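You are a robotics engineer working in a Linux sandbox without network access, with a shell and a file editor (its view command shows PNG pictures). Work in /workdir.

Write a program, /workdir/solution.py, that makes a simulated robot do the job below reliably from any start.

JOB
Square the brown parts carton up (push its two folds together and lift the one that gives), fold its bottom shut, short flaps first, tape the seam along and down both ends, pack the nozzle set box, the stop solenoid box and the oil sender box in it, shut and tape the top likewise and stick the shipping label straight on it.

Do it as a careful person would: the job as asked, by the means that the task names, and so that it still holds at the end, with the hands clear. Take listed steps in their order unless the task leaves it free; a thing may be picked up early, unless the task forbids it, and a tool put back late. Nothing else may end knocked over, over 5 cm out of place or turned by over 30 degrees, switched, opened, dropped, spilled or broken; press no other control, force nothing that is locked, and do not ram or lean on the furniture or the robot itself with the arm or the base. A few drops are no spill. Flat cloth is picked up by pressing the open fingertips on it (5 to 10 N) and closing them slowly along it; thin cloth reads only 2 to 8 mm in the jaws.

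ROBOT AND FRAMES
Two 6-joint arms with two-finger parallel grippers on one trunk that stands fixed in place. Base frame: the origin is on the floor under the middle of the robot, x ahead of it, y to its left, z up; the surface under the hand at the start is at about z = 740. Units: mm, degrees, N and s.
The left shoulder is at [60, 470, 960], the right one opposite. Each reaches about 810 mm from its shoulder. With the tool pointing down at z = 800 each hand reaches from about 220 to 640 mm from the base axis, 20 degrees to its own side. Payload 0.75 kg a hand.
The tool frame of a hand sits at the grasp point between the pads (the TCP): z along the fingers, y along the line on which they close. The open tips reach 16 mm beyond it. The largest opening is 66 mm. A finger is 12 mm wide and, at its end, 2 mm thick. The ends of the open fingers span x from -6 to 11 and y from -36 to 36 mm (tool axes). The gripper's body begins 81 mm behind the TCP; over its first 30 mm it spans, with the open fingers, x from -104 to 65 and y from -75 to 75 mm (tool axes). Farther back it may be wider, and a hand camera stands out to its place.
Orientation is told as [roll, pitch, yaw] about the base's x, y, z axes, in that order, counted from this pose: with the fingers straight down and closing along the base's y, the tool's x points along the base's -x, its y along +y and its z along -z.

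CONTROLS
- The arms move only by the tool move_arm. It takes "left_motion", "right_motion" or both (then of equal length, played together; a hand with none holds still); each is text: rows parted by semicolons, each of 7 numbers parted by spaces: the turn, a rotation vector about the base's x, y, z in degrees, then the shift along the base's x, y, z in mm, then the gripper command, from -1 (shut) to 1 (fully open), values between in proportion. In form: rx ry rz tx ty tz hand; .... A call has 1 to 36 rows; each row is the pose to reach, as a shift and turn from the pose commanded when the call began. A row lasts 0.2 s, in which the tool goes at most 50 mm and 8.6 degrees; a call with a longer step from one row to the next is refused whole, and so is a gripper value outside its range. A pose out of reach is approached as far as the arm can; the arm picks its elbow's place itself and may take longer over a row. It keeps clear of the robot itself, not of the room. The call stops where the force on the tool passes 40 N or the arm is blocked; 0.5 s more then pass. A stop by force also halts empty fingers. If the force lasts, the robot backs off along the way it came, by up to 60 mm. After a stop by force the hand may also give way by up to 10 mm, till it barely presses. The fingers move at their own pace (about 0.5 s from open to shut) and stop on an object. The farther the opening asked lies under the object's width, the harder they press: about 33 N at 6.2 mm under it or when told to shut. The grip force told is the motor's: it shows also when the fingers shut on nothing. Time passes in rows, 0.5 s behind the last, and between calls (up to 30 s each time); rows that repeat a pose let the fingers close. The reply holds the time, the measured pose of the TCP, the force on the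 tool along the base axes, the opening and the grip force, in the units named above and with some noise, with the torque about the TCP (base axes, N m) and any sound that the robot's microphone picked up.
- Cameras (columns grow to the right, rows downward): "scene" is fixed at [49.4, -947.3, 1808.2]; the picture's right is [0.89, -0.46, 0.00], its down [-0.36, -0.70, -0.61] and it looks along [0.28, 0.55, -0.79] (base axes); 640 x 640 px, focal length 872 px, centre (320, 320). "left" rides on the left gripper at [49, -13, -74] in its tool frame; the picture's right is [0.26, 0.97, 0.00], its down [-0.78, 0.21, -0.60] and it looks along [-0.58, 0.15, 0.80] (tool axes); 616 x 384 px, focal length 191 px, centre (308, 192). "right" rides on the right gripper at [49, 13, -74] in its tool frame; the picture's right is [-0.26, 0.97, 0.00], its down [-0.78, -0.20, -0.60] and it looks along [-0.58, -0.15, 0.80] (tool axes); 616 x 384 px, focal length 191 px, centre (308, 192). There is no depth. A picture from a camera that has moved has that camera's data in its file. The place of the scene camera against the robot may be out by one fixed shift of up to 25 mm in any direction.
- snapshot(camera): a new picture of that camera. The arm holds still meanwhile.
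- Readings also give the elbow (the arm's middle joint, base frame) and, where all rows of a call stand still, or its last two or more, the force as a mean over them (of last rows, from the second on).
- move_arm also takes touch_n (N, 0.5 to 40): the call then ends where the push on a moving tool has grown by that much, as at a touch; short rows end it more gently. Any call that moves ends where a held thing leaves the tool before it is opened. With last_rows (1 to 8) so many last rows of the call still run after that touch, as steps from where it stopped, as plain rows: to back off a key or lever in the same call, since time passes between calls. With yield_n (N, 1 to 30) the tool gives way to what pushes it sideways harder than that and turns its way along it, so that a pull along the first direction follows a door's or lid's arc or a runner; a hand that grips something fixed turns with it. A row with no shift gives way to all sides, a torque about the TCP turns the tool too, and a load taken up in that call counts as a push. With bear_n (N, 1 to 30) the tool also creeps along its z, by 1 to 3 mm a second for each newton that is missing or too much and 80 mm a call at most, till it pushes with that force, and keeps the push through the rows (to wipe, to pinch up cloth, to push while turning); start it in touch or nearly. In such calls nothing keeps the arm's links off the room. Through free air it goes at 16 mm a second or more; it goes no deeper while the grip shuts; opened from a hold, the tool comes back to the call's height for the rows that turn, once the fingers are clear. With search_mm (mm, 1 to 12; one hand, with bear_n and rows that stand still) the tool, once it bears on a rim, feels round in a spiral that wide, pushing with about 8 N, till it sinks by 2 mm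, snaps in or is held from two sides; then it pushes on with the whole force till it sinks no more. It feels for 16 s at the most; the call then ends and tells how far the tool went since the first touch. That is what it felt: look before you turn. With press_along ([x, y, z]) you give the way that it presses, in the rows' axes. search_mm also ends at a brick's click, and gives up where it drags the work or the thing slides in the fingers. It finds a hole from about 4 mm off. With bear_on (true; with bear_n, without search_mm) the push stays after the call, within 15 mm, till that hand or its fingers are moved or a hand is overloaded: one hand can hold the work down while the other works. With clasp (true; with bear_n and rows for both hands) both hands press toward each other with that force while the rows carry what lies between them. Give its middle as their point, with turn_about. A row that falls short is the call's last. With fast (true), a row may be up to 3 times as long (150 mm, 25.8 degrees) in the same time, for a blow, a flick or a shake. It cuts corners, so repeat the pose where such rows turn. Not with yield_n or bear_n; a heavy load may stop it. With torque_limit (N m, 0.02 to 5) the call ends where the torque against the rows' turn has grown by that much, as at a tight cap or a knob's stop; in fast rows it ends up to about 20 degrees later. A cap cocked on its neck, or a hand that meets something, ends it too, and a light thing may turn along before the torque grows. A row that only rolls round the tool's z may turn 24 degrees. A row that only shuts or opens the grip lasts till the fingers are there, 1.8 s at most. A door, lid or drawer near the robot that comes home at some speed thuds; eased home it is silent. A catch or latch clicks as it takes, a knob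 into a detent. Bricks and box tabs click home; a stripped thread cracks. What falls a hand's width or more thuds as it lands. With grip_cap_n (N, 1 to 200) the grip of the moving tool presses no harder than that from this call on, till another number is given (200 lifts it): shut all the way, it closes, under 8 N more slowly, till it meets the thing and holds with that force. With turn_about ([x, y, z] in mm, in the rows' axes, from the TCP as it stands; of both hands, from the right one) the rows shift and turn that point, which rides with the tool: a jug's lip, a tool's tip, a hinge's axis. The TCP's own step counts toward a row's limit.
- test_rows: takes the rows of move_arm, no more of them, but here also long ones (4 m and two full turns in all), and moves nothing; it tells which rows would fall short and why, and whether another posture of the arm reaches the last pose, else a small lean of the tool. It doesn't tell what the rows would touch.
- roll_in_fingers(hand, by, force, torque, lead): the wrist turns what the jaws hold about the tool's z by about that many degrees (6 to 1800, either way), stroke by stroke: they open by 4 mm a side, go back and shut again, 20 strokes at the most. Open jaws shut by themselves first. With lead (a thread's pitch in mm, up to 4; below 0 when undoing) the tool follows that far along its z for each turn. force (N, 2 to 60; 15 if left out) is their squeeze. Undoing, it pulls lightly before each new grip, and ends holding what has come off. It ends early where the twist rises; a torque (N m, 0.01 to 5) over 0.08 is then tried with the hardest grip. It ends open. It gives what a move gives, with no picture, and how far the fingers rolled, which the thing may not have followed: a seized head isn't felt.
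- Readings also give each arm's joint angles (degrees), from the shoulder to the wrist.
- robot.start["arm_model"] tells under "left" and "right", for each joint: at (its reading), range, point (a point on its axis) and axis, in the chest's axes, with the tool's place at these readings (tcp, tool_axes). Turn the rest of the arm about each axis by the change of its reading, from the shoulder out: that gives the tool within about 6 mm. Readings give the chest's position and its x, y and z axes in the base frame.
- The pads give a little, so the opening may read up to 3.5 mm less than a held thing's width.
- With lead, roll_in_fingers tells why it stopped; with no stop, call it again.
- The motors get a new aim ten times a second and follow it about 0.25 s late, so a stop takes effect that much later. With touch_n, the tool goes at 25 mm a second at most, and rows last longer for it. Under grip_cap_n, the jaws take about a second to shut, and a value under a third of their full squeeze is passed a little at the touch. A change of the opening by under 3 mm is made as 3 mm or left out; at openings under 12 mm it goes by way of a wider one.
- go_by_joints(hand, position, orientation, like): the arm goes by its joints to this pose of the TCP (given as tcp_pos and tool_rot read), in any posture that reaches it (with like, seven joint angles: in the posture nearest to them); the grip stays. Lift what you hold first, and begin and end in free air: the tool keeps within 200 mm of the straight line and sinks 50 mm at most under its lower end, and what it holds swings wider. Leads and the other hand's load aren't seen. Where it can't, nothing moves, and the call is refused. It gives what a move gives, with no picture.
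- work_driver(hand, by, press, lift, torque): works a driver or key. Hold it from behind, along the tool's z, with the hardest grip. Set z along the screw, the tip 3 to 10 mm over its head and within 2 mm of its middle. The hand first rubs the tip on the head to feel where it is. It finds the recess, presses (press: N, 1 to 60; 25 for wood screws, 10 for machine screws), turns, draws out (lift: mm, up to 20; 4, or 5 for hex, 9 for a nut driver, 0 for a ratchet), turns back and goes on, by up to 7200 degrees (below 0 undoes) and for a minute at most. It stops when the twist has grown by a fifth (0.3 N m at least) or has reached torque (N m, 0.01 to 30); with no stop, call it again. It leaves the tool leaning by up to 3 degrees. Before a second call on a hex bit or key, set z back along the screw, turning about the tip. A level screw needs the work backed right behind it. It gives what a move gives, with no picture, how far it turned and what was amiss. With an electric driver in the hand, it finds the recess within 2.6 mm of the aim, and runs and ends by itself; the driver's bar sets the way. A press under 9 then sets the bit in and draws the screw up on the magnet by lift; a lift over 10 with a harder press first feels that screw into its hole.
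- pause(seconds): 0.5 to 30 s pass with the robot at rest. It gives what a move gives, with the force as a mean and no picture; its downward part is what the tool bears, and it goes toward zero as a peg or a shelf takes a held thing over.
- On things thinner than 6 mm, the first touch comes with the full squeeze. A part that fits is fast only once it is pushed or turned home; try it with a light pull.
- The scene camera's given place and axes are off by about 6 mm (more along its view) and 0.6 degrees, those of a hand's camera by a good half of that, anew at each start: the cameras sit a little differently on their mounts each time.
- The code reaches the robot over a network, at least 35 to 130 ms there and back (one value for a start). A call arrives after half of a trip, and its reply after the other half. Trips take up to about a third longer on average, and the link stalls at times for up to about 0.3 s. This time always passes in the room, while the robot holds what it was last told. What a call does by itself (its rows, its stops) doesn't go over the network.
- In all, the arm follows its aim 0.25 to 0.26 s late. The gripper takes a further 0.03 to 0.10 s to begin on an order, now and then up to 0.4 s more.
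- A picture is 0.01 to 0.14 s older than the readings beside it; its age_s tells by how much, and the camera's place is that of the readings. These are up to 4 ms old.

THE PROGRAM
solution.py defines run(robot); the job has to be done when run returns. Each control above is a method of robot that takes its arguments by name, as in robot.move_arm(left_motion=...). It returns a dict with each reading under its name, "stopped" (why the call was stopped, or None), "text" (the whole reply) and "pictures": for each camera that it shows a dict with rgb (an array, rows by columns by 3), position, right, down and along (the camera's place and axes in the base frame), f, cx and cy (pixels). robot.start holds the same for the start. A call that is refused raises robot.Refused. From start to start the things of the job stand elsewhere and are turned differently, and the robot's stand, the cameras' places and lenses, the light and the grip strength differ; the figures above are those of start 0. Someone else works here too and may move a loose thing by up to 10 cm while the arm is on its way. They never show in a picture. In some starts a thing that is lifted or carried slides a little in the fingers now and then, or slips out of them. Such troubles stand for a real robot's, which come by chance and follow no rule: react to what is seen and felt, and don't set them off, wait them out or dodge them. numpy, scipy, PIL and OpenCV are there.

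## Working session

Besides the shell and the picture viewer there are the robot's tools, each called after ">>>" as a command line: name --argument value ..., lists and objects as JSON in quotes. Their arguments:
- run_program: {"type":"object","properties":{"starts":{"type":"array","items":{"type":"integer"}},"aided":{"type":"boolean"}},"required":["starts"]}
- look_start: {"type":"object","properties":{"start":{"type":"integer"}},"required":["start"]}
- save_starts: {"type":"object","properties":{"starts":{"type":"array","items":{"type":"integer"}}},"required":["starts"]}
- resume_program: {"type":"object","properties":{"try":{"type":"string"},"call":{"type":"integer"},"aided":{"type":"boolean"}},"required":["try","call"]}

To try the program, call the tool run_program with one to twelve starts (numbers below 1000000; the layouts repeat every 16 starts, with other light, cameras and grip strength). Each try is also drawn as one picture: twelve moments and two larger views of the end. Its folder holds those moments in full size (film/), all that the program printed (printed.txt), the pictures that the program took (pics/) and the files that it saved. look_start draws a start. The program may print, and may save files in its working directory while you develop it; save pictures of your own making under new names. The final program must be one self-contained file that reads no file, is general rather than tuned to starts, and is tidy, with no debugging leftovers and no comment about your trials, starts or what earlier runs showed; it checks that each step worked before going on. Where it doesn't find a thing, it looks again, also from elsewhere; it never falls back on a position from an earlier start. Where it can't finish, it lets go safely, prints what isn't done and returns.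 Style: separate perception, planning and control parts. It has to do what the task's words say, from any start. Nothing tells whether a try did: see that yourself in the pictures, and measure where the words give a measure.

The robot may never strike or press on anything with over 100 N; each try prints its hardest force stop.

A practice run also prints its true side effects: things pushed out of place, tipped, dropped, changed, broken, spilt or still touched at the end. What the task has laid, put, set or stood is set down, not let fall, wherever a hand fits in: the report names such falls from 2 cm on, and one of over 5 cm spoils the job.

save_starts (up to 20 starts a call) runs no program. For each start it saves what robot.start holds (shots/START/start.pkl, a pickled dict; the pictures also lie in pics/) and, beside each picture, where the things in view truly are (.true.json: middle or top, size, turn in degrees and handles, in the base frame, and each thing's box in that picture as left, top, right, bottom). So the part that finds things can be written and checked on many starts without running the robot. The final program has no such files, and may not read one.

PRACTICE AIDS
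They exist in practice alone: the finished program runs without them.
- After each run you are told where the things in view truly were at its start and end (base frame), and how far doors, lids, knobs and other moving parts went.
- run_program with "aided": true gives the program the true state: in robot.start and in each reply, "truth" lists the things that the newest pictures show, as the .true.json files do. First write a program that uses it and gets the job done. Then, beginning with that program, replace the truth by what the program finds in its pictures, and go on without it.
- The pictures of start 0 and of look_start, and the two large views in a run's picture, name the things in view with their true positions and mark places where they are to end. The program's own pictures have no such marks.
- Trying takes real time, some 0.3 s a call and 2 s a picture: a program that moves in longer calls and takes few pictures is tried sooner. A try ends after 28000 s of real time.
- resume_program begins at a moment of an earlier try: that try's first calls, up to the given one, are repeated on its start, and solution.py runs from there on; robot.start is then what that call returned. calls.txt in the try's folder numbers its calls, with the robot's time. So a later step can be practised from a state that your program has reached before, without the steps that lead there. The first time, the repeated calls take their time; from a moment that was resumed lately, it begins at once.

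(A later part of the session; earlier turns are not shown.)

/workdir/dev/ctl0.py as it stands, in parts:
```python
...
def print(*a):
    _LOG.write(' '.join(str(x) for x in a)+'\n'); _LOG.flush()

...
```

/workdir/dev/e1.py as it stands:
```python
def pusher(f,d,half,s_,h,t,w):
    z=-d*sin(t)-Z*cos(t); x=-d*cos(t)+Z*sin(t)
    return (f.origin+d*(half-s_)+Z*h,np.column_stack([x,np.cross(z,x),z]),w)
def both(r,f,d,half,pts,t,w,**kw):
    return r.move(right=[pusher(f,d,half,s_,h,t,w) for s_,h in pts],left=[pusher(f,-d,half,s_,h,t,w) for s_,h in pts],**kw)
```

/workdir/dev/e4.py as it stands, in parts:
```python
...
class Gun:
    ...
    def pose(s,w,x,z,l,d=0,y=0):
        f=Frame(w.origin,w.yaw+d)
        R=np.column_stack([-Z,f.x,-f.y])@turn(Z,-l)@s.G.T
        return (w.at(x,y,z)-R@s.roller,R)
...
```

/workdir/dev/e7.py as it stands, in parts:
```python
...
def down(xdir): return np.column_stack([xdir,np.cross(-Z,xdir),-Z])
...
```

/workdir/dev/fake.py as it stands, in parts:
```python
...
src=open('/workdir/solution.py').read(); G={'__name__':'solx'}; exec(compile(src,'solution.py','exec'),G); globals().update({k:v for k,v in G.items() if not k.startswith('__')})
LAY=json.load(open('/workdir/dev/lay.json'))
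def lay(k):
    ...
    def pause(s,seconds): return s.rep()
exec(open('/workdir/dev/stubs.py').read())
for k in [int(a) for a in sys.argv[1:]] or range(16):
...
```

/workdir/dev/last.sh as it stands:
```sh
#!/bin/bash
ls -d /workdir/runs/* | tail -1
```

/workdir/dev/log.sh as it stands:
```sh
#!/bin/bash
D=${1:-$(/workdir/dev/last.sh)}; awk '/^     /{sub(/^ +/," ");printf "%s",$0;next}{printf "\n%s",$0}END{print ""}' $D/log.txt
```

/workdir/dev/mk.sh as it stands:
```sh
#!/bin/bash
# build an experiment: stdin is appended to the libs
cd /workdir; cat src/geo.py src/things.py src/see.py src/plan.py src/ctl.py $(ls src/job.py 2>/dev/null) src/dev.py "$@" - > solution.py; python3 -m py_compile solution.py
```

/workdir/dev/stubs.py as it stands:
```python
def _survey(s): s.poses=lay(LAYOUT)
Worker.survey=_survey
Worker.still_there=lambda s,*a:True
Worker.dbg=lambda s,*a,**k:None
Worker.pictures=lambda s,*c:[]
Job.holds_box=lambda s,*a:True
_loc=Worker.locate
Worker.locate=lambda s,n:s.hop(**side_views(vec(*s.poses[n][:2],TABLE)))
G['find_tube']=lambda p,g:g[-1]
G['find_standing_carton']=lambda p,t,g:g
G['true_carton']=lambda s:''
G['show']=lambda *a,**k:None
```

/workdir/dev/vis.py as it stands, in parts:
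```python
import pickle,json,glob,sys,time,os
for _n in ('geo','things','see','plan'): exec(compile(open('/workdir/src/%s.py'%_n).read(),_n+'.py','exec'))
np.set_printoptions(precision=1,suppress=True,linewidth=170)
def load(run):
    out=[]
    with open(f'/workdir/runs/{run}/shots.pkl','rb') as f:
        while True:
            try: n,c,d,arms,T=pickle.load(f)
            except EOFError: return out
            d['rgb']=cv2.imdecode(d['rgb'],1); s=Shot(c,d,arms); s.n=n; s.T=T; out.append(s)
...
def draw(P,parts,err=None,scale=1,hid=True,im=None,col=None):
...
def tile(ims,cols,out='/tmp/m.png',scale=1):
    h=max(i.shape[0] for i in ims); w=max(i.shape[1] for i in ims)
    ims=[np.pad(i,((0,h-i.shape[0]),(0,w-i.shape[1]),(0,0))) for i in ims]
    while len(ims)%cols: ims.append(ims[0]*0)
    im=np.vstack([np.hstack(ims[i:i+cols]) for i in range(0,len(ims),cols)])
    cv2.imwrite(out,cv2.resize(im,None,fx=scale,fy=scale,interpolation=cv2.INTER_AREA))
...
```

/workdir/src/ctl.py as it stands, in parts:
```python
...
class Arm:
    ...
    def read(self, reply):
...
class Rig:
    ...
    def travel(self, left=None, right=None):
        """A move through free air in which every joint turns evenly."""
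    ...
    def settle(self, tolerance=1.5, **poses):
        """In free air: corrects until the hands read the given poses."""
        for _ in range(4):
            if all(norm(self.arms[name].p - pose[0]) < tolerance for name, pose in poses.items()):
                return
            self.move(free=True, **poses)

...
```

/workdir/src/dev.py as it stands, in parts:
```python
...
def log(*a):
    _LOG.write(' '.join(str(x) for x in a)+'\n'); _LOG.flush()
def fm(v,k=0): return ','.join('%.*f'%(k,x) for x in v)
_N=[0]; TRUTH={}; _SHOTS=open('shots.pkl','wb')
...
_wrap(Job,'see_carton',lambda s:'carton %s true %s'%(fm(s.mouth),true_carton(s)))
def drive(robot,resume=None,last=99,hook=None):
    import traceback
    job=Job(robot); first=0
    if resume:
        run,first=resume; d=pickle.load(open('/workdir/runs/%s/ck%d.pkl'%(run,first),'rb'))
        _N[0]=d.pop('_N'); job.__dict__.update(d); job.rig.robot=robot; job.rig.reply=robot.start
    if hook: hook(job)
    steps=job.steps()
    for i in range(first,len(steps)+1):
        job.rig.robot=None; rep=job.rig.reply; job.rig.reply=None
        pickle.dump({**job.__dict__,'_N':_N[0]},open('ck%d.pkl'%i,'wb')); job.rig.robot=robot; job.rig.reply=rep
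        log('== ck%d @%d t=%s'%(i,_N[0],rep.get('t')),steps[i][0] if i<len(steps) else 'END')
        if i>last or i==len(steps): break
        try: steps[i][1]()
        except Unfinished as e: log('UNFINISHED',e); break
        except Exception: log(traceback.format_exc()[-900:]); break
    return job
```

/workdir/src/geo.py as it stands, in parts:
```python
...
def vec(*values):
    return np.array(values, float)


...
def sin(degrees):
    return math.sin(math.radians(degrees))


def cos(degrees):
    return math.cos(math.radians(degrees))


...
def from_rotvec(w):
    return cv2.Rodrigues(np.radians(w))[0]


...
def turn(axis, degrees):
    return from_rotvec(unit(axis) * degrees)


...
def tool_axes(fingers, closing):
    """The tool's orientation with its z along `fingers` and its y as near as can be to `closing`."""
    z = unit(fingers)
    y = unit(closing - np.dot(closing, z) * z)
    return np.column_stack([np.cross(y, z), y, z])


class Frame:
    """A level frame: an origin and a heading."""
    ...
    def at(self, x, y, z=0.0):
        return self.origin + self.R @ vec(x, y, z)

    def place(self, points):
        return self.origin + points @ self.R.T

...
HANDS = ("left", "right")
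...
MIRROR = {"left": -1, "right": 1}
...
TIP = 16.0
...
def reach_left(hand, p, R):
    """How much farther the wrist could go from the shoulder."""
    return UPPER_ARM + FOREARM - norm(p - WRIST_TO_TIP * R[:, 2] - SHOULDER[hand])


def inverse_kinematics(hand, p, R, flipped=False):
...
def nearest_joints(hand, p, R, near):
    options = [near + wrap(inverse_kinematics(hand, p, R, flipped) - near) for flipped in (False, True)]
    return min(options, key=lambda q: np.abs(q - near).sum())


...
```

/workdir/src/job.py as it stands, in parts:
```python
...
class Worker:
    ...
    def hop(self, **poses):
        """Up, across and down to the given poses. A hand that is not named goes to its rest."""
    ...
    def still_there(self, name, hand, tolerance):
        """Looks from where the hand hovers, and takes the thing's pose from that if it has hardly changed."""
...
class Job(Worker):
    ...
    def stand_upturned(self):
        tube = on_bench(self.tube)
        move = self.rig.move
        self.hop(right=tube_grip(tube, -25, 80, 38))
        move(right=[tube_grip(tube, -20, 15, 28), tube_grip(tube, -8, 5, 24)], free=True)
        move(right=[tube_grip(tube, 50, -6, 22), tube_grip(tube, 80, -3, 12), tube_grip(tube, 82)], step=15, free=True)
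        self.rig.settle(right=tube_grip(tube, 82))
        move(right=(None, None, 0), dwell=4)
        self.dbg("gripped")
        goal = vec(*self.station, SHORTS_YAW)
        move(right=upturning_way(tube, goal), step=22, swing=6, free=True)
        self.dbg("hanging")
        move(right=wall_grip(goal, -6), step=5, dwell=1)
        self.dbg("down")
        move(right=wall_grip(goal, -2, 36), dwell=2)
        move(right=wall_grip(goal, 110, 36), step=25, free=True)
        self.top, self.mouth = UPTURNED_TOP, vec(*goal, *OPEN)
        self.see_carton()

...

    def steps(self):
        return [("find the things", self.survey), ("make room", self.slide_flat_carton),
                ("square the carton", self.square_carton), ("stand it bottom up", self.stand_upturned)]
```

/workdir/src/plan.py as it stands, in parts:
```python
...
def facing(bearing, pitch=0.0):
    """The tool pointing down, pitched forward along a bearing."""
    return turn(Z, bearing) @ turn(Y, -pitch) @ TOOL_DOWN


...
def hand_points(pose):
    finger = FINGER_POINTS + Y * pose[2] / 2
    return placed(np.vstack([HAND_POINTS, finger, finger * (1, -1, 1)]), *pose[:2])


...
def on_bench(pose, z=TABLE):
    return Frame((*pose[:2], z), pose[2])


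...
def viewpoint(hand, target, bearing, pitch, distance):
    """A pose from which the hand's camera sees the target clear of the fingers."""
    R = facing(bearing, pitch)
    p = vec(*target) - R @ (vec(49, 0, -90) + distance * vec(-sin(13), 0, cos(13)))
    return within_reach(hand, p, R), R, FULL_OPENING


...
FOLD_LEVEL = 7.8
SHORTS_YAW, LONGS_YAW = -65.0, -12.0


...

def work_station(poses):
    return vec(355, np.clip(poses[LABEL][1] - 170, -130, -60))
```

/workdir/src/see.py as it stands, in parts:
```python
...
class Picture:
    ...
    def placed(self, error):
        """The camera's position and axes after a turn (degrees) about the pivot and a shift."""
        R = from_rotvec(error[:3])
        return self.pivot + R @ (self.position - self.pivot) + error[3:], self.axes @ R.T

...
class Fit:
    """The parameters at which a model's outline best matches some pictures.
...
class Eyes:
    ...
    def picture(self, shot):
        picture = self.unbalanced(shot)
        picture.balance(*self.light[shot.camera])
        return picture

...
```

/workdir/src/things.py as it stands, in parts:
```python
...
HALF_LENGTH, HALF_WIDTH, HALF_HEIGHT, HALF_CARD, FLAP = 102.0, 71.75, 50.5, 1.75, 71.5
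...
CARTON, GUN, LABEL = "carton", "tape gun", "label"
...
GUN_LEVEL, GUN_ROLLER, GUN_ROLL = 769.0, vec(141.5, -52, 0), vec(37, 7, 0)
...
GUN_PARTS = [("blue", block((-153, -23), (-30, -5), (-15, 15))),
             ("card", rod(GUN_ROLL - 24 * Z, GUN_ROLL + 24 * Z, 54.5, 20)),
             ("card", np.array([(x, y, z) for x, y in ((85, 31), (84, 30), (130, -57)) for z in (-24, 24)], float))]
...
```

```bash
cd /workdir; for r in 051 052 053 067 070; do echo "=== $r"; awk '/^def run\(robot\)/{p=1} p' runs/${r}_start2/solution.py; done; python3 - <<'E'
import json
L=json.load(open('dev/lay.json'))
for k in range(16):
    d=L[str(k)]; print(k,*['%s(%d,%d,%d)'%(n.split()[-2][:3] if ' ' in n else 'C',*d[n]) for n in ['carton','blue tape gun','shipping label','nozzle set box','stop solenoid box','oil sender box']])
E
```

```text
=== 051
def run(robot):
    r=Rig(robot); w=Frame((358,-57,915),-12); r.right.opening=0
    r.left.command=(r.left.command[0]-[0,0,12],r.left.command[1])
    r.move(left=holder(w,-30,-16),step=6)
    g=Gun(r)
    G=lambda x,z,l:g.pose(w,x,z,l,0,-5)
    def go(*pts,st=5,look=True,**k):
        r.move(right=[G(*p) for p in pts],step=st,swing=4,**k); show(r,pts[-1],'r')
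        if look: T=truth(r); log('     ',roller_true(T,w),T.get('carton',{}).get('centre'))
    go((132,-36,10),st=30,free=True,look=0)
    go((112,-42,10),(85,-42,10),look=0)
    go((85,-15,10),(100,5,10),(100,22,5),look=0)
    go((85,22,0),(85,-3,0),look=0)
    go((25,-3,0))
    r.move(left=[holder(w,-35,15),holder(w,-70,70)],step=15,free=True)
    r.move(left=[side_hold(w,-20,150,70,50),side_hold(w,30,100,50,55)],free=True)
    r.move(left=side_hold(w,30,45,30,55),free=True)
    press(r,'left',side_hold(w,30,45,0,55),-Z,10); state(r)
    l,d=g.straight(w,25,25); log(l,d); S=lambda l,d:g.pose(w,25,25,l,d,-5)
    r.move(right=[S(0,0),S(l+15,d)],step=20,swing=5,free=True)
    r.move(right=[S(l+4,d),S(l-4,d),S(l-12,d)],step=45,swing=8.1,free=True)
    r.move(right=[S(l-12,0)],step=20,swing=4,free=True); log(fm(r.right.joints))
    go((32,22,-50),free=True)
    go((32,-8,-50),(15,-8,-50),look=0)
    go((15,-14,-50),(-5,-14,-50),look=0)
    go((-5,-20,-50),(-30,-20,-50))
    go((-85,-20,-50))
    go((-125,-10,-50),(-130,-20,-75))
    go((-104,-20,-75))
    go((-98,-20,-75))
    go((-98,-52,-75))
=== 052
def run(robot):
    r=Rig(robot); w=Frame((358,-57,915),-12); r.right.opening=0; r.left.opening=40
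    g=Gun0()
    G=lambda x,z,l:g.pose(w,x,z,l,0,-5)
    def go(*pts,st=5,look=True,**k):
        r.move(right=[G(*p) for p in pts],step=st,swing=3,**k); show(r,pts[-1],'r')
        if look: T=truth(r); log('     ',roller_true(T,w),T.get('carton',{}).get('centre'))
    go((-104,-50,-55))
    go((-104,-50,-42))
    go((-106,-50,-32))
    go((-108,-50,-22))
    go((-108,-60,-22))
    go((-150,-60,-22))
    go((-170,0,-22),st=15)
=== 053
def run(robot):
    r=Rig(robot); w=Frame((358,-57,915),-12); r.right.opening=0; r.left.opening=40
    g=Gun0()
    r.move(left=(r.left.p+[0,30,60],None),right=g.pose(w,-160,70,-30),step=20,free=True)
    r.travel(left=(vec(380,300,1050),TOOL_DOWN,60))
    l,d=g.straight(w,-20,80); log(l,d); S=lambda l,d:g.pose(w,-20,80,l,d)
    r.move(right=[S(l-12,d)],step=30,swing=5,free=True)
    r.move(right=[S(l-4,d),S(l+4,d),S(l+15,d)],step=45,swing=8.1,free=True); log(fm(r.right.joints))
    r.move(right=[S(0,0)],free=True); log(fm(r.right.joints))
    G=turn(Z,29); R=G@g.G.T; p=vec(398,-516,769)+G@ROLLER-R@g.roller
    r.travel(right=(p+[0,0,150],R,0)); log(gun_in_tool(r,'right'))
    r.move(right=(p+[0,0,25],R),free=True); log(truth(r,'right')['blue tape gun'])
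    r.move(right=(p+[0,0,-5],R),step=5); show(r,'down','r'); log(truth(r,'right')['blue tape gun'])
    r.move(right=(None,None,50),dwell=3); r.move(right=(p+[0,0,10],R),step=10); r.move(right=(p+[0,0,150],R),free=True); log(truth(r,'right')['blue tape gun'])
    f=true_frame(r,0); log(f.origin,f.yaw)
    def C(z,t,ro,gap): return dict(left=clasp_pose(f.at(0,0,z),f,1,t,ro,gap,0),right=clasp_pose(f.at(0,0,z),f,-1,t,ro,gap,60))
    r.travel(**C(1000,45,0,110)); r.move(**C(855,45,0,100),free=True); r.settle(**C(855,45,0,90)); state(r)
    r.move(**C(855,45,0,66),step=4); show(r,'clasp'); state(r)
    r.move(**C(925,45,0,66),step=15); show(r,'lift'); state(r)
    for a in (30,60,90,120,150,180):
        pts=[C(925,45*cos(b),-b,66) for b in np.linspace(a-30,a,7)[1:]]
        r.move(left=[p['left'] for p in pts],right=[p['right'] for p in pts]); show(r,a); 
        if a%90==0: state(r)
    r.move(**C(815,-45,-180,66),step=15); r.move(**C(798,-45,-180,66),step=4); show(r,'down'); state(r)
    r.move(**C(800,-45,-180,95),step=8); r.move(**C(1000,-45,-180,120),free=True); state(r)
=== 067
def run(robot):
    r=Rig(robot); r.right.opening=60; r.left.opening=60
    r.travel(right=(vec(400,-350,1050),TOOL_DOWN,60))
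    f=true_frame(r,740); log(f.origin,f.yaw)
    def C(x,z,ro,g): return dict(left=clasp_hand(f.at(x,0,z),f,1,ro,g),right=clasp_hand(f.at(x,0,z),f,-1,ro,g))
    def path(pts,**k):
        P=[C(*p) for p in pts]; r.move(left=[p['left'] for p in P],right=[p['right'] for p in P],**k); T=truth(r)
        b=T['carton back wall']; ax=vec(*b['axis'])
        log(pts[-1],fm(r.left.lag()),fm(r.right.lag()),fm(r.left.force),fm(r.right.force),"front",fm(vec(*T['carton']['centre'])-r.left.p),'back',fm(vec(*b['centre'])-r.right.p),'rot %.0f side %.0f'%(math.degrees(math.atan2(ax@f.x,ax[2])),math.degrees(math.asin(ax@f.y))))
        return T
    r.travel(**C(-35,260,270,105)); r.move(**C(-35,140,270,92),free=True); r.settle(**C(-35,140,270,88))
    path([(-35,140,270,70)],step=4)
    path([(-35,165,270,70)],step=10)
    path([(-35+50*k/12,165+55*sin(k*15)-5*k/12,270-7.5*k,70) for k in range(1,13)],swing=8)
    path([(15,134,180,70)],step=4)
    path([(15,136,180,92)],step=8,free=True)
    T=path([(15,300,180,120)],free=True)
    r.travel(left=(vec(330,250,1000),TOOL_DOWN,60),right=(vec(300,-300,1080),TOOL_DOWN,40))
    T=truth(r); a=vec(*T['carton']['centre']); b=vec(*T['carton back wall']['centre']); c=(a+b)/2; ax=vec(*T['carton back wall']['axis'])
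    g=Frame((c[0],c[1],740),wrap(heading(ax),180)); log(g.origin,g.yaw)
    R0=tool_axes(g.x,-Z); Rp=lambda d:turn(g.y,d)@R0
    m=-117
    r.travel(right=(g.at(m-40,0,260),Rp(30),46)); r.move(right=(g.at(m-25,0,205),Rp(10)),free=True); show(r,'pre','r'); log(r.right.joints)
    r.move(right=[(g.at(m+20,0,205),Rp(5)),(g.at(m+60,0,205),R0)],step=15,free=True); r.settle(right=(g.at(m+82,0,205),R0)); show(r,'in','r'); state(r)
    r.move(right=(None,None,0),dwell=4); show(r,'grip','r'); state(r)
    k=Frame((350,-190,740),-8)
    R2=turn(Z,k.yaw-g.yaw)@Rp(90)
    r.move(right=[(g.at(m+82,0,250),R0),(g.at(m+110,0,300),Rp(35))],step=20,swing=5); state(r)
    r.move(right=[(g.at(m+170,0,270),Rp(75)),(k.at(102,0,140),R2)],step=20,swing=5,free=True); state(r)
    r.move(right=(k.at(102,0,87),R2),step=5,dwell=1); show(r,'down','r'); state(r)
    r.move(right=(None,None,30),dwell=2); r.move(right=(k.at(102,0,230),R2),free=True); state(r)
    w=true_frame(r,847); log(w.origin,w.yaw)
    r.travel(right=pusher(w,-w.y,72,10,130,22,50),left=pusher(w,w.y,72,10,130,22,50))
    both(r,w,-w.y,72,[(16,85)],22,50,free=True); both(r,w,-w.y,72,[(16,50)],22,50,step=10); show(r); state(r)
    for pts in ([(-10,48),(-35,35)],[(-48,10)],[(-48,-5)],[(-45,-15)]):
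        both(r,w,-w.y,72,pts,22,50,step=8); show(r,pts[-1]); state(r)
    both(r,w,-w.y,72,[(-35,40),(-30,110)],22,50,step=15,free=True); state(r)
=== 070
def run(robot):
    r=Rig(robot); r.right.opening=30; r.left.opening=60
    w=true_frame(r,847); log(w.origin,w.yaw)
    R=tool_axes(-Z,w.y)
    def bend(a,rr=30,op=0): return (w.at(0,-72-rr*sin(a),rr*cos(a)),turn(w.x,a)@R,op)
    RL=clasp_hand(w.origin,w,1,270,0,5)[1]
    r.travel(right=bend(0,120,46),left=(w.at(0,110,140),RL,50)); r.settle(right=bend(0,85)[:2],left=(w.at(0,52,100),RL))
    r.move(right=bend(0,30,46),left=(w.at(0,52,79),RL),step=15,free=True); r.move(right=bend(0),dwell=3); show(r,'pinch')
    r.move(right=[bend(a) for a in range(5,76,5)]); show(r,'bent'); state(r)
    r.move(right=[bend(a) for a in (65,55,45)]); r.move(right=bend(45,30,46),dwell=2); r.move(right=[bend(45,100,46),bend(20,160,46)],left=[(w.at(0,52,100),RL),(w.at(0,150,160),RL)],step=20,free=True); state(r)
    w=true_frame(r,847); log(w.origin,w.yaw)
    for name,e,off,sg in (('nozzle set box',-12,12,-1),('oil sender box',12,5,1),('stop solenoid box',0,10,0)):
        stage(r,name); w=true_frame(r,847); R2=pack(r,name,w,e,off)
        if sg: shove(r,w,R2,name,e,sg)
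        else: r.move(right=(vec(*w.at(0,-8)[:2],950),R2),step=20,free=True)
        T={**truth(r,'right'),**state(r)}; w=true_frame(r,847,T); log(w.origin,w.yaw,[(n[:3],fm(w.local(vec(*T[n]['centre']))),round(T[n]['yaw']-w.yaw)) for n in BOX if n in T])
        assert w.local(vec(*T[name]['centre']))[1]<50
0 C(366,-256,-79) tap(451,-584,-2) shi(541,13,-116) set(282,13,-82) sol(376,9,-95) sen(370,155,-25)
1 C(470,-94,-68) tap(494,-511,-10) shi(517,198,-91) set(361,281,-170) sol(346,110,-40) sen(544,86,-159)
2 C(390,-63,-94) tap(398,-516,29) shi(449,228,-58) set(224,260,66) sol(317,104,-113) sen(335,281,-20)
3 C(437,-37,-67) tap(439,-383,-1) shi(570,246,-113) set(332,293,116) sol(436,280,-118) sen(577,84,177)
4 C(409,-169,12) tap(498,-456,-12) shi(583,225,-80) set(404,92,170) sol(458,175,10) sen(361,333,-40)
5 C(382,-45,-88) tap(450,-396,-1) shi(485,244,-80) set(345,104,-179) sol(615,76,-102) sen(303,340,41)
6 C(398,-123,-105) tap(447,-496,-9) shi(472,214,-125) set(276,141,88) sol(433,67,175) sen(361,153,-84)
7 C(354,-90,-110) tap(451,-397,9) shi(478,259,-107) set(349,327,-24) sol(309,153,-165) sen(450,103,-131)
8 C(405,-137,-68) tap(458,-514,10) shi(554,155,-80) set(410,57,6) sol(544,20,-85) sen(438,201,-141)
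9 C(313,-139,-71) tap(473,-486,-13) shi(530,179,-70) set(322,168,-15) sol(381,261,-81) sen(416,75,-97)
10 C(415,-198,-91) tap(429,-536,-2) shi(488,113,-56) set(314,136,-58) sol(366,9,155) sen(564,-2,101)
11 C(395,-170,-96) tap(409,-612,0) shi(493,115,-82) set(367,68,111) sol(570,-69,-95) sen(401,187,-180)
12 C(381,-182,-68) tap(448,-523,31) shi(458,111,-100) set(333,160,102) sol(358,10,-140) sen(544,-42,93)
13 C(337,-33,-20) tap(431,-341,-10) shi(382,253,-98) set(323,403,137) sol(543,161,-83) sen(401,122,15)
14 C(485,-197,-71) tap(469,-552,17) shi(432,165,-108) set(360,-23,-163) sol(532,26,-20) sen(333,110,-141)
15 C(409,-259,-85) tap(392,-684,6) shi(523,23,-91) set(376,8,160) sol(298,-121,-98) sen(360,147,133)
```

View /workdir/start0/pics/000_scene.png

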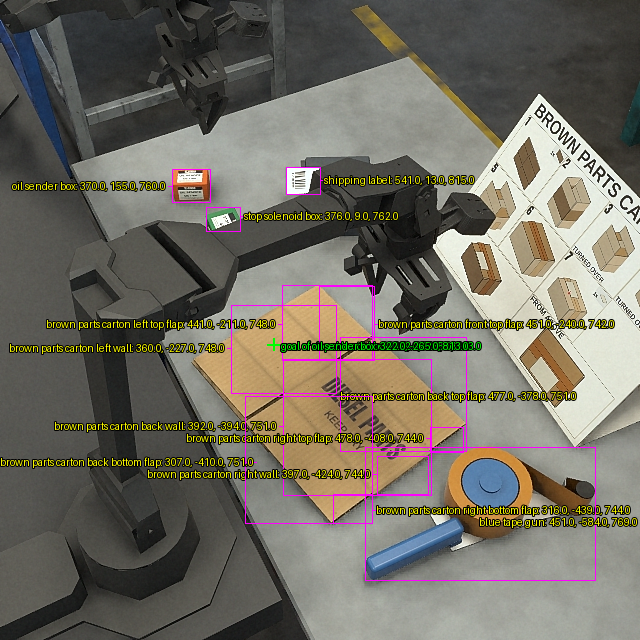

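```bash
cd /workdir; python3 - <<'E'
s=open('src/plan.py').read()
s=s.replace("SHORTS_YAW, LONGS_YAW = -65.0, -12.0\n","")
s=s[:s.index("def work_station")]
s+='''def work_station(poses):
    return vec(350, -70, -15)


# ======================================================================================
# Planning: flaps. `mouth` is the frame on top of the walls, its x along the seam and away from the robot.
# ======================================================================================

def end_folder(mouth, hand, inside, height, opening):
    """A hand across its end of the carton, with the inner finger that far inside the wall."""
    side = MIRROR[hand]
    p = mouth.at(side * (HALF_LENGTH - inside + opening / 2), side * 22, height)
    return p, facing(mouth.yaw + side * 90, 12), opening


def side_folder(mouth, hand, inside, height, tilt=22.0):
    """A hand on its own side of the carton, with both fingertips along the long flap."""
    side = MIRROR[hand]
    return mouth.at(0, side * (inside - HALF_WIDTH), height), facing(mouth.yaw + side * 90, -0) @ turn(Y, tilt), 50


def seam_holder(mouth, along, height):
    """The left hand from the near end, a fingertip on each long flap."""
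    return mouth.at(along, 0, height), facing(mouth.yaw, 40), 60


def edge_holder(mouth, aside, height, tilt=55.0):
    """The left hand from its side, pressing on the flap beside the tape."""
    return mouth.at(30, aside, height), facing(mouth.yaw - 90, tilt), 40


# ======================================================================================
# Planning: the tape gun
# ======================================================================================

def gun_grip(pose, back=0.0):
    R = facing(pose[2], 10)
    return on_bench(pose, GUN_LEVEL).at(-40, -17.5) + (TIP - back) * R[:, 2], R, 50


class HeldGun:
    """How the gun sits in the right hand: its axes and its roller in the tool's frame."""

    def __init__(self, slip=np.zeros(6)):
        self.slip = slip
        self.axes = from_rotvec(slip[3:]) @ facing(0, 38).T
        self.roller = slip[:3] + self.axes @ (GUN_ROLLER - (-40, -17.5, 0)) - TIP * Z

    def hand_pose(self, roller, axes):
        R = axes @ self.axes.T
        return roller - R @ self.roller, R, 0

    def lying(self, pose, lift):
        return self.hand_pose(on_bench(pose, GUN_LEVEL + lift).place(GUN_ROLLER), turn(Z, pose[2]))

    def rolling(self, mouth, along, height, lean, swing=0.0):
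        """The roller over the seam, the handle leaning away from the robot by `lean`."""
        return self.hand_pose(mouth.at(along, 0, height),
                              turn(Z, mouth.yaw + swing) @ np.column_stack([-Z, X, -Y]) @ turn(Z, -lean))

    def through_straight_wrist(self, mouth, along, height):
        """Poses that lean the gun towards the robot through the one pose at which the wrist can turn over."""
        def bend(v):
            q = inverse_kinematics("right", *self.rolling(mouth, along, height, *v)[:2])
            return q[4] * cos(q[3]), q[4] * sin(q[3])

        lean, swing = least_squares(bend, (-45, 0)).x
        return [self.rolling(mouth, along, height, lean + more, swing) for more in (15, 4, -4, -12)]
'''
s=s.replace("facing(mouth.yaw + side * 90, -0) @ turn(Y, tilt)","facing(mouth.yaw - side * 90, -tilt)")
open('src/plan.py','w').write(s)
E
cat > /tmp/t1.py <<'E'
import sys; sys.path.insert(0,'/workdir/dev')
exec(''.join(open('/workdir/src/%s.py'%n).read() for n in ('geo','things','see','plan')))
np.set_printoptions(precision=0,suppress=True,linewidth=150)
exec(open('/workdir/dev/e1.py').read().split('def both')[0])
m=Frame((350,-70,914),-15)
print(np.abs(pusher(m,-m.y,72,10,10,22,50)[1]-side_folder(m,'right',10,10)[1]).max(),np.abs(tool_axes(m.x*sin(40)-Z*cos(40),m.y)-seam_holder(m,0,0)[1]).max(),np.abs(tool_axes(-m.y*sin(55)-Z*cos(55),m.x)-edge_holder(m,0,0)[1]).max())
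g=HeldGun(); print((g.axes*100),g.roller)
for top in (914,844.5):
  for st in ((355,-60,-12),(350,-70,-15),(345,-70,-22)):
    m=Frame((*st[:2],top),st[2]); print(top,st)
    P=[('endR0','right',end_folder(m,'right',-15,85,6)),('endR1','right',end_folder(m,'right',38,-28,60)),('endL0','left',end_folder(m,'left',-15,85,6)),('endL1','left',end_folder(m,'left',38,-28,60)),
     ('sideL','left',side_folder(m,'left',45,0)),('sideL0','left',side_folder(m,'left',-25,91)),('sideR','right',side_folder(m,'right',-25,91)),('hold','left',seam_holder(m,-30,0)),('hold0','left',seam_holder(m,-30,70)),('edge','left',edge_holder(m,45,0)),
     ('g0','right',g.rolling(m,135,30,10)),('g1','right',g.rolling(m,85,-42,10))]
    print('  ',*['%s %d'%(n,reach_left(h,*p[:2])) for n,h,p in P])
    q=inverse_kinematics('right',*g.rolling(m,25,25,0)[:2]); o=[q]
    for p in g.through_straight_wrist(m,25,25)+[g.rolling(m,*v) for v in ((32,22,-50),(-85,-20,-50),(-130,-20,-75),(-98,-52,-75),(-106,-50,-32),(-150,-60,-22),(-160,70,-30))]:
        q=nearest_joints('right',*p[:2],q); o.append(q)
    if st[2]==-15: print(np.array(o).T)
    print('   min hand z',[int(hand_points(g.rolling(m,-98,-52,l))[:,2].min()) for l in (-75,-70,-65)])
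E
python3 /tmp/t1.py
```

```text
1.1102230246251565e-16 2.220446049250313e-16 1.1102230246251565e-16
[[-79.   0. -62.]
 [  0. 100.   0.]
 [ 62.   0. -79.]] [-143.  -34.   96.]
914 (355, -60, -12)
   endR0 5 endR1 57 endL0 32 endL1 57 sideL 53 sideL0 60 sideR 178 hold 80 hold0 60 edge 110 g0 13 g1 80
   min hand z [875, 893, 911]
914 (350, -70, -15)
   endR0 20 endR1 72 endL0 29 endL1 54 sideL 44 sideL0 50 sideR 191 hold 79 hold0 59 edge 97 g0 32 g1 99
[[ 37.  52.  60.  66.  72.  75.  96. 113. 109.  86.  85.  94.]
 [  5. -14. -17. -18. -16.  -7.   1.  23.  25.  -4.  -5.  -7.]
 [ 87. 116. 126. 133. 139. 118. 118. 111. 117. 119. 118.  97.]
 [ 39.  41.  39.  37.  34. 101.  96.  86.  81. 111. 124. 134.]
 [ 50.  23.   7.  -7. -21. -29. -47. -73. -71. -31. -26. -50.]
 [127.  88.  85.  83.  81.  35.  51.  55.  63.  47.  42.  22.]]
   min hand z [875, 893, 911]
914 (345, -70, -22)
   endR0 36 endR1 87 endL0 39 endL1 62 sideL 37 sideL0 36 sideR 201 hold 97 hold0 77 edge 74 g0 64 g1 129
   min hand z [875, 893, 911]
844.5 (355, -60, -12)
   endR0 31 endR1 70 endL0 59 endL1 71 sideL 68 sideL0 88 sideR 214 hold 91 hold0 80 edge 116 g0 42 g1 103
   min hand z [806, 824, 841]
844.5 (350, -70, -15)
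   endR0 46 endR1 86 endL0 56 endL1 67 sideL 59 sideL0 77 sideR 228 hold 91 hold0 79 edge 102 g0 63 g1 123
[[ 37.  49.  57.  64.  70.  75.  96. 113. 109.  86.  85.  94.]
 [  7.  -4.  -8.  -9.  -7.  -0.   9.  33.  36.   3.   2.  -6.]
 [ 98. 115. 124. 129. 134. 125. 124. 112. 116. 125. 125. 109.]
 [ 48.  48.  47.  45.  44.  75.  84.  83.  78.  87.  93. 124.]
 [ 41.  22.   6.  -6. -20. -30. -47. -74. -73. -28. -22. -42.]
 [114.  92.  88.  86.  85.  64.  70.  66.  74.  75.  75.  36.]]
   min hand z [806, 824, 841]
844.5 (345, -70, -22)
   endR0 63 endR1 101 endL0 67 endL1 75 sideL 52 sideL0 62 sideR 239 hold 109 hold0 97 edge 80 g0 96 g1 155
   min hand z [806, 824, 841]
```

```bash
cd /workdir; python3 - <<'E'
s=open('src/plan.py').read()
s=s.replace("return vec(350, -70, -15)","return vec(350, -68, -20)")
s=s.replace("def __init__(self, slip=np.zeros(6)):","def __init__(self, slip=vec(-8, 4, 4, 0, 0, 0)):")
s=s.replace('''    def hand_pose(self, roller, axes):''','''    def parts(self, p, R):
        origin = p + R @ (self.roller - self.axes @ GUN_ROLLER)
        return [(colour, placed(solid, origin, R @ self.axes)) for colour, solid in GUN_PARTS]

    def hand_pose(self, roller, axes):''')
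open('src/plan.py','w').write(s)
s=open('src/job.py').read()
s=s.replace("goal = vec(*self.station, SHORTS_YAW)","goal = self.station = work_station(self.poses)")
s=s[:s.index("    def steps(self):")]
s+='''    # ---- flaps

    def frame(self):
        return on_bench(self.mouth, self.top)

    def both(self, pose_of, *steps):
        return {hand: [pose_of(self.frame(), hand, *step) for step in steps] for hand in HANDS}

    def fold_ends(self, pinch=0):
        """Pushes both short flaps in at once, and creases them against their walls so that they stay down."""
        move, both = self.rig.move, functools.partial(self.both, end_folder)
        self.hop(**{hand: way[0] for hand, way in both((-16, 88, 6)).items()})
        move(**both((-16, 45, 6)), step=15, free=True)
        self.dbg("beside")
        move(**both((10, 40, 60), (28, 30, 60), (38, 10, 60)), step=8)
        self.dbg("over")
        move(**both((38, -28, 60)), step=8)
        self.dbg("down")
        move(**both((3 + pinch / 2, -28, pinch)), dwell=6)
        self.dbg("pinched")
        move(**both((34, -28, 60)), dwell=2)
        move(**both((34, 20, 60), (34, 90, 60)), step=20, free=True)
        self.dbg("ends")

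    def fold_sides(self):
        move, both = self.rig.move, functools.partial(self.both, side_folder)
        self.hop(**{hand: way[0] for hand, way in both((-25, 92)).items()})
        move(**both((-25, 46)), step=15, free=True)
        move(**both((12, 46), (24, 41), (35, 26)), step=8)
        self.dbg("half")
        move(**both((42, 11), (45, -4)), step=6, dwell=10)
        self.dbg("flat")
        move(**both((40, 20), (25, 60), (0, 90)), step=20, free=True)
        self.dbg("sides")

    # ---- tape

    def take_gun(self):
        move = self.rig.move
        self.hop(right=gun_grip(self.poses[GUN], 130))
        self.still_there(GUN, "right", 15)
        pose = self.poses[GUN]
        self.rig.settle(right=gun_grip(pose, 45))
        move(right=gun_grip(pose), step=10, free=True)
        move(right=(None, None, 0), dwell=5)
        self.dbg("gun")
        move(right=(self.right.p + 150 * Z, None), step=15, free=True)
        self.gun = HeldGun()
        self.see_gun()

    def see_gun(self):
        mouth = self.frame()
        shown = self.gun.rolling(mouth, 90, 75, 0)
        self.hop(right=shown, left=viewpoint("left", mouth.at(100, 0, 130), -60, 55, 330))
        pictures = self.pictures(*HANDS, "scene")
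        fit = Fit(lambda v: HeldGun(v).parts(self.right.p, self.right.R), self.gun.slip, (12, 10, 10, 3, 10, 5), pictures,
                  (28, 22, 16, 12, 8, 5, 4, 3, 3))
        log("gunfit", fit.values, fit.sigma, fit.matched, fit.seen)
        self.gun = HeldGun(fit.values)
        gun_err(self)

    def steps(self):
        return [("find the things", self.survey), ("make room", self.slide_flat_carton),
                ("square the carton", self.square_carton), ("stand it bottom up", self.stand_upturned),
                ("ends", self.fold_ends), ("sides", self.fold_sides), ("see", self.see_carton), ("gun", self.take_gun)]
'''
open('src/job.py','w').write(s)
s=open('src/dev.py').read()
s=s.replace("def drive(robot",'''def gun_err(s):
    g=TRUTH.get('blue tape gun')
    if not g or 'handles' not in g: return
    a=s.right; G=a.R@s.gun.axes; o=a.p+a.R@(s.gun.roller-s.gun.axes@GUN_ROLLER); c=vec(*g['centre']); d=vec(*g['handles'][0])-c; m=s.frame()
    log('  gun err centre',fm((o-c)@m.R,1),'handle',fm((o+G@vec(-93,-17.5,0)-c-d)@m.R,1),'age',_N[0]-g['n'])
def drive(robot''')
open('src/dev.py','w').write(s)
s=open('dev/stubs.py').read()
s+='''
class _F:
    def __init__(s,m,g,*a,**k): s.values=np.array(g,float); s.sigma=s.values*0; s.matched=s.seen=[100]; s.agreement=1
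G['Fit']=_F
'''
open('dev/stubs.py','w').write(s)
E
dev/mk.sh <<'EOF'
def run(robot): drive(robot,resume=('082_start2',3))
EOF
python3 dev/fake.py
```

```text
0 | == ck8 @121 t=203 END | IKWARN#0 left [ 58.  46.  27.   0. 108.  50.] 6 | gunfit [-8.  4.  4.  0.  0.  0.] [-0.  0.  0.  0.  0.  0.] [100] [100]
1 | == ck8 @84 t=155 END | gunfit [-8.  4.  4.  0.  0.  0.] [-0.  0.  0.  0.  0.  0.] [100] [100]
2 | == ck8 @84 t=158 END | gunfit [-8.  4.  4.  0.  0.  0.] [-0.  0.  0.  0.  0.  0.] [100] [100]
3 | == ck8 @71 t=139 END | gunfit [-8.  4.  4.  0.  0.  0.] [-0.  0.  0.  0.  0.  0.] [100] [100]
4 | == ck8 @83 t=159 END | gunfit [-8.  4.  4.  0.  0.  0.] [-0.  0.  0.  0.  0.  0.] [100] [100]
5 | == ck8 @70 t=137 END | gunfit [-8.  4.  4.  0.  0.  0.] [-0.  0.  0.  0.  0.  0.] [100] [100]
6 | == ck8 @95 t=179 END | gunfit [-8.  4.  4.  0.  0.  0.] [-0.  0.  0.  0.  0.  0.] [100] [100]
7 | == ck8 @84 t=161 END | gunfit [-8.  4.  4.  0.  0.  0.] [-0.  0.  0.  0.  0.  0.] [100] [100]
8 | == ck8 @84 t=153 END | gunfit [-8.  4.  4.  0.  0.  0.] [-0.  0.  0.  0.  0.  0.] [100] [100]
9 | == ck8 @85 t=157 END | gunfit [-8.  4.  4.  0.  0.  0.] [-0.  0.  0.  0.  0.  0.] [100] [100]
10 | == ck8 @84 t=157 END | gunfit [-8.  4.  4.  0.  0.  0.] [-0.  0.  0.  0.  0.  0.] [100] [100]
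11 | == ck8 @84 t=154 END | gunfit [-8.  4.  4.  0.  0.  0.] [-0.  0.  0.  0.  0.  0.] [100] [100]
12 | == ck8 @95 t=178 END | gunfit [-8.  4.  4.  0.  0.  0.] [-0.  0.  0.  0.  0.  0.] [100] [100]
13 | == ck8 @91 t=167 END | gunfit [-8.  4.  4.  0.  0.  0.] [-0.  0.  0.  0.  0.  0.] [100] [100]
14 | == ck8 @85 t=158 END | gunfit [-8.  4.  4.  0.  0.  0.] [-0.  0.  0.  0.  0.  0.] [100] [100]
15 | == ck1 @0 t=0 make room | UNFINISHED the stop solenoid box can't be moved
```

>>> resume_program --try "082_start2" --call 78 --aided true

```text
start 2: the program ran to its end; ended at 179 s after 56 calls; force stops 0; side effects: pk gun is still touched; picture: runs/083_start2/film.png
truly, at the start (base frame, mm): brown parts carton middle [390.0, -63.0, 742.0], turned -94.0 degrees; nozzle set box middle [224.0, 260.0, 756.0], turned 66.0 degrees; brown parts carton inside top [346.0, -60.0, 813.0], turned -94.0 degrees; stop solenoid box middle [317.0, 104.0, 762.0], turned -113.0 degrees; oil sender box middle [335.0, 281.0, 760.0], turned -20.0 degrees; shipping label middle [449.0, 228.0, 815.0], turned -58.0 degrees; label feeder middle [477.0, 245.0, 777.0], turned -58.0 degrees; brown parts carton left bottom flap middle [310.0, -28.0, 748.0], turned to 0.0 degrees (shut 90.0, open 0.0); brown parts carton front bottom flap middle [304.0, -57.0, 742.0], turned to 0.0 degrees (shut 90.0, open 0.0); brown parts carton back bottom flap middle [294.0, -197.0, 751.0], turned to 0.0 degrees (shut 90.0, open 0.0); brown parts carton left wall middle [393.0, -33.0, 748.0], turned to 2.0 degrees (shut 90.0, open 0.0); brown parts carton back wall middle [381.0, -203.0, 751.0], turned to 178.0 degrees (shut 90.0, open 0.0); brown parts carton left top flap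 middle [475.0, -39.0, 748.0], turned to 0.0 degrees (shut 90.0, open 0.0); brown parts carton front top flap middle [477.0, -70.0, 742.0], turned to 0.0 degrees (shut 90.0, open 0.0); brown parts carton back top flap middle [467.0, -209.0, 751.0], turned to 0.0 degrees (shut 90.0, open 0.0)
truly, at the end (base frame, mm): brown parts carton middle [363.0, 5.0, 861.0], turned 160.0 degrees; nozzle set box middle [224.0, 260.0, 756.0], turned 66.0 degrees; stop solenoid box middle [307.0, 173.0, 762.0], turned -90.0 degrees; oil sender box middle [335.0, 281.0, 760.0], turned -20.0 degrees; shipping label middle [449.0, 228.0, 815.0], turned -58.0 degrees; blue tape gun middle [472.0, -103.0, 1133.0], turned 141.0 degrees; brown parts carton front bottom flap middle [354.0, -19.0, 936.0], turned to 47.0 degrees (shut 90.0, open 0.0); brown parts carton back bottom flap middle [321.0, -104.0, 936.0], turned to 48.0 degrees (shut 90.0, open 0.0); brown parts carton left bottom flap middle [400.0, -84.0, 906.0], turned to 93.7 degrees (shut 90.0, open 0.0); brown parts carton right bottom flap middle [275.0, -39.0, 906.0], turned to 94.0 degrees (shut 90.0, open 0.0); brown parts carton left wall middle [433.0, -97.0, 861.0], turned to 89.0 degrees (shut 90.0, open 0.0); brown parts carton right wall middle [242.0, -27.0, 861.0], turned to 89.0 degrees (shut 90.0, open 0.0); brown parts carton back wall middle [312.0, -129.0, 861.0], turned to 91.0 degrees (shut 90.0, open 0.0); brown parts carton left top flap middle [433.0, -97.0, 779.0], turned to -0.0 degrees (shut 90.0, open 0.0); brown parts carton front top flap middle [363.0, 5.0, 775.0], turned to 0.5 degrees (shut 90.0, open 0.0); brown parts carton right top flap middle [242.0, -27.0, 779.0], turned to -0.0 degrees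 (shut 90.0, open 0.0)
truly, parts that move: brown parts carton left bottom flap turns from 90 (shut) to 0 (open) degrees: 0 at the start, 0 to 172 on the way, 93.7 at the end; brown parts carton front bottom flap turns from 90 (shut) to 0 (open) degrees: 0 at the start, 0 to 88.2 on the way, 47 at the end; brown parts carton back bottom flap turns from 90 (shut) to 0 (open) degrees: 0 at the start, 0 to 89.6 on the way, 48 at the end; brown parts carton left wall turns from 90 (shut) to 0 (open) degrees: 2 at the start, 2 to 135 on the way, 89 at the end; brown parts carton back wall turns from 90 (shut) to 0 (open) degrees: 178 at the start, 45 to 178 on the way, 91 at the end; brown parts carton left top flap turns from 90 (shut) to 0 (open) degrees: 0 at the start, 0 to 0 on the way, -0 at the end; brown parts carton front top flap turns from 90 (shut) to 0 (open) degrees: 0 at the start, 0 to 2.2 on the way, 0.5 at the end; brown parts carton back top flap turns from 90 (shut) to 0 (open) degrees: 0 at the start, -1.7 to 0.9 on the way, 0.9 at the end
```

```bash
cd /workdir; dev/log.sh
```

```text
== ck3 @78 t=101.1 stand it bottom up
#83 gripped |l p300,331,1012 e-1,1,-0 F2,-2,1 w66 |r p345,-68,886 e-0,-1,1 F1,5,-0 w3 CARTON(383,-62,744)y-99t0 lw=88
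#85 hanging |l p299,332,1012 e-1,2,0 F2,-2,0 w66 |r p314,-133,918 e-0,-0,-0 F1,1,2 w3 CARTON(374,-5,877)y160t89 lw=88
#87 down |l p299,332,1012 e-1,2,0 F2,-1,-0 w66 |r p312,-127,900 e1,3,4 F3,2,15 w3 CARTON(375,0,861)y160t90 lw=86
#94 see_carton -> None carton 345,-60,-20,0,2,-3,2 true 346,-66,-24 b=0 f=0 l=0 l=86 r=-0
== ck4 @94 t=126.0 ends
#96 beside |l p226,-39,956 e-0,-0,-0 F0,-2,2 w5 |r p467,-79,960 e-0,-0,-0 F7,5,3 w6 CARTON(375,0,861)y160t90 lw=86
#98 over |l p248,-53,934 e-1,-4,9 F-1,-2,7 w60 |r p443,-72,935 e2,-0,11 F5,5,6 w60 CARTON(368,-2,861)y161t90 lbf=61 lw=88 rbf=62
#100 down |l p249,-51,894 e-0,-2,7 F0,-2,6 w60 |r p438,-69,887 e-3,3,1 F2,1,6 w60 CARTON(368,-1,861)y161t90 ftf=2 lbf=120 lw=88 rbf=120
#102 pinched |l p242,-50,892 e-2,-2,5 F3,-7,-0 w5 |r p446,-73,885 e0,-0,-1 F-5,-6,-0 w6 CARTON(363,-1,861)y158t90 lbf=172 lw=93 rbf=172
#105 ends |l p247,-47,1006 e-0,-0,-0 F-2,8,-2 w60 |r p445,-74,1001 e-0,-0,-0 F-7,-7,-3 w60 CARTON(367,-1,861)y158t90 lbf=94 lw=91 rbf=94
== ck5 @106 t=138.8 sides
#109 half |l p369,-22,949 e11,3,8 F-1,8,4 w50 |r p336,-97,946 e3,-2,6 F-4,-9,2 w50 CARTON(369,4,861)y160t90 bbf=52 fbf=48 lbf=94 lw=87 rbf=94
#111 flat |l p361,-34,918 e7,1,8 F3,-0,7 w49 |r p339,-84,916 e3,1,5 F2,-1,7 w50 CARTON(367,5,861)y160t90 bbf=90 fbf=88 lbf=94 lw=88 rbf=94
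#113 sides |l p372,7,1008 e-0,-0,-0 F-0,-0,-3 w50 |r p321,-127,1008 e-0,-0,-0 F4,5,0 w50 CARTON(363,5,861)y160t90 bbf=48 fbf=47 lbf=94 lw=89 rbf=94
== ck6 @114 t=154.3 see
#118 see_carton -> None carton 341,-56,-20,79,79,48,49 true 338,-62,-21 b=48 f=47 l=89 l=94 r=94
== ck7 @118 t=159.9 gun
#122 still_there tape gun right -> True 402,-511,30 err 4,5,1
#127 gun |l p297,330,1009 e-1,2,-1 F2,-2,2 w66 |r p382,-546,753 e1,0,-0 F-4,2,5 w22 CARTON(363,5,861)y160t90 fbf=47 lbf=94 rbf=94
gunfit [-4.1 -8.2 10.6  0.7  1.2  2.8] [2.  3.  1.9 1.3 0.7 1.8] [37, 3, 31] [83, 20, 86]
  gun err centre -8.3,7.7,-6.9 handle -4.6,9.0,-7.0 age 0
== ck8 @134 t=179.2 END
```

```bash
cd /workdir; cat dev/vis.py; ls runs/083_start2/pics | tail -4
```

```text
import pickle,json,glob,sys,time,os
for _n in ('geo','things','see','plan'): exec(compile(open('/workdir/src/%s.py'%_n).read(),_n+'.py','exec'))
np.set_printoptions(precision=1,suppress=True,linewidth=170)
def load(run):
    out=[]
    with open(f'/workdir/runs/{run}/shots.pkl','rb') as f:
        while True:
            try: n,c,d,arms,T=pickle.load(f)
            except EOFError: return out
            d['rgb']=cv2.imdecode(d['rgb'],1); s=Shot(c,d,arms); s.n=n; s.T=T; out.append(s)
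def alltruth(S):
    T={}
    for s in S: T.update(s.T)
    return T
def draw(P,parts,err=None,scale=1,hid=True,im=None,col=None):
    if im is None:
        im=cv2.resize(P.rgb[:,:,::-1].clip(0,255).astype(np.uint8),None,fx=scale,fy=scale,interpolation=cv2.INTER_CUBIC)
        if hid:
            cs,_=cv2.findContours(P.hidden,cv2.RETR_LIST,cv2.CHAIN_APPROX_SIMPLE); cv2.drawContours(im,[(c*scale).astype(np.int32) for c in cs],-1,(255,0,255),1)
    if parts:
        a,b,bl,pts,nr,cols=outline_samples(P,parts,err,3)
        for c in set(cols):
            k=cols==c; off,seen=edge_offsets(P,c,pts[k],nr[k],3)
            for p,o,s in zip(pts[k],off,seen):
                if np.abs(p).max()<3000: cv2.circle(im,tuple(pixel((p+.5)*scale-.5).tolist()),10,col or ((0,255,0) if abs(o)<2.5 else (0,0,255) if s else (255,128,0)),-1,cv2.LINE_AA,4)
    return im
def tile(ims,cols,out='/tmp/m.png',scale=1):
    h=max(i.shape[0] for i in ims); w=max(i.shape[1] for i in ims)
    ims=[np.pad(i,((0,h-i.shape[0]),(0,w-i.shape[1]),(0,0))) for i in ims]
    while len(ims)%cols: ims.append(ims[0]*0)
    im=np.vstack([np.hstack(ims[i:i+cols]) for i in range(0,len(ims),cols)])
    cv2.imwrite(out,cv2.resize(im,None,fx=scale,fy=scale,interpolation=cv2.INTER_AREA))
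pv=lambda t:vec(*t['centre'][:2],t['yaw'])
153_right.json
153_right.png
154_scene.json
154_scene.png
```

```bash
cd /workdir; cat >> dev/vis.py <<'E'
def ck(run,i):
    import types
    exec(compile(open('/workdir/src/ctl.py').read(),'ctl.py','exec'),globals())
    M=sys.modules['sol']=types.ModuleType('sol')
    for k,c in list(globals().items()):
        if isinstance(c,type): setattr(M,k,c)
    return types.SimpleNamespace(**pickle.load(open(f'/workdir/runs/{run}/ck{i}.pkl','rb')))
E
cat > /tmp/t2.py <<'E'
exec(open('/workdir/dev/vis.py').read())
J=ck('083_start2',8); S=load('083_start2')[-3:]; P=[J.eyes.picture(s) for s in S]; a=J.rig.right
tile([draw(p,J.gun.parts(a.p,a.R))[:460] for p in P],3,scale=0.8)
E
python3 /tmp/t2.py
```

```text
(no output)
```

View /tmp/m.png

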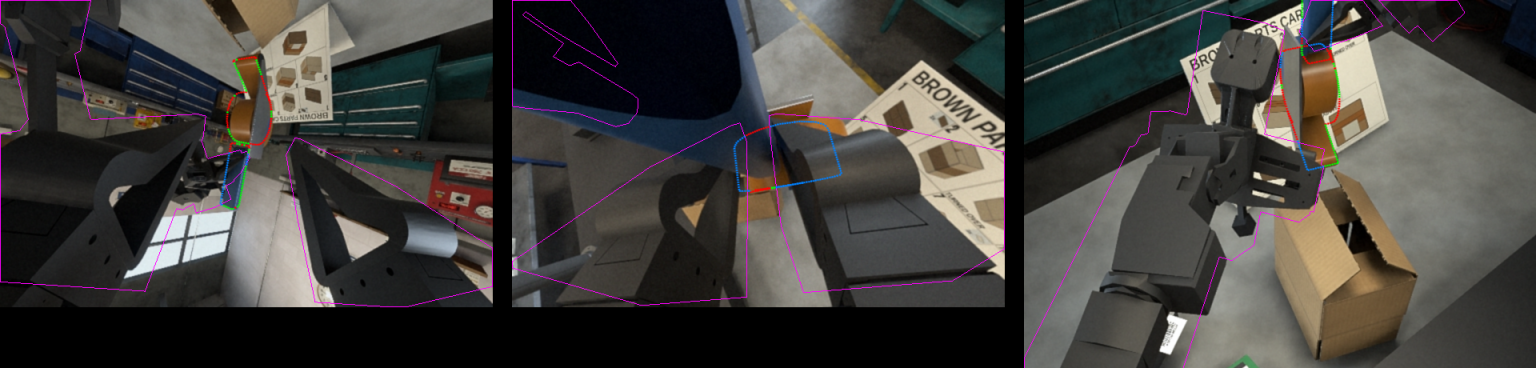

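```bash
cd /workdir; dev/mk.sh <<'EOF'
def hook(s):
    def views():
        m=s.frame()
        for b,p,d in ((-110,70,260),(-85,55,260),(-50,45,280),(-30,55,280)):
            s.rig.travel(left=viewpoint('left',m.at(105,0,150),b,p,d)); s.pictures('left')
        s.pictures('scene')
    st=s.steps(); s.steps=lambda:st+[('v',views)]
def run(robot): drive(robot,resume=('083_start2',8),hook=hook)
EOF
```

```text
(no output)
```

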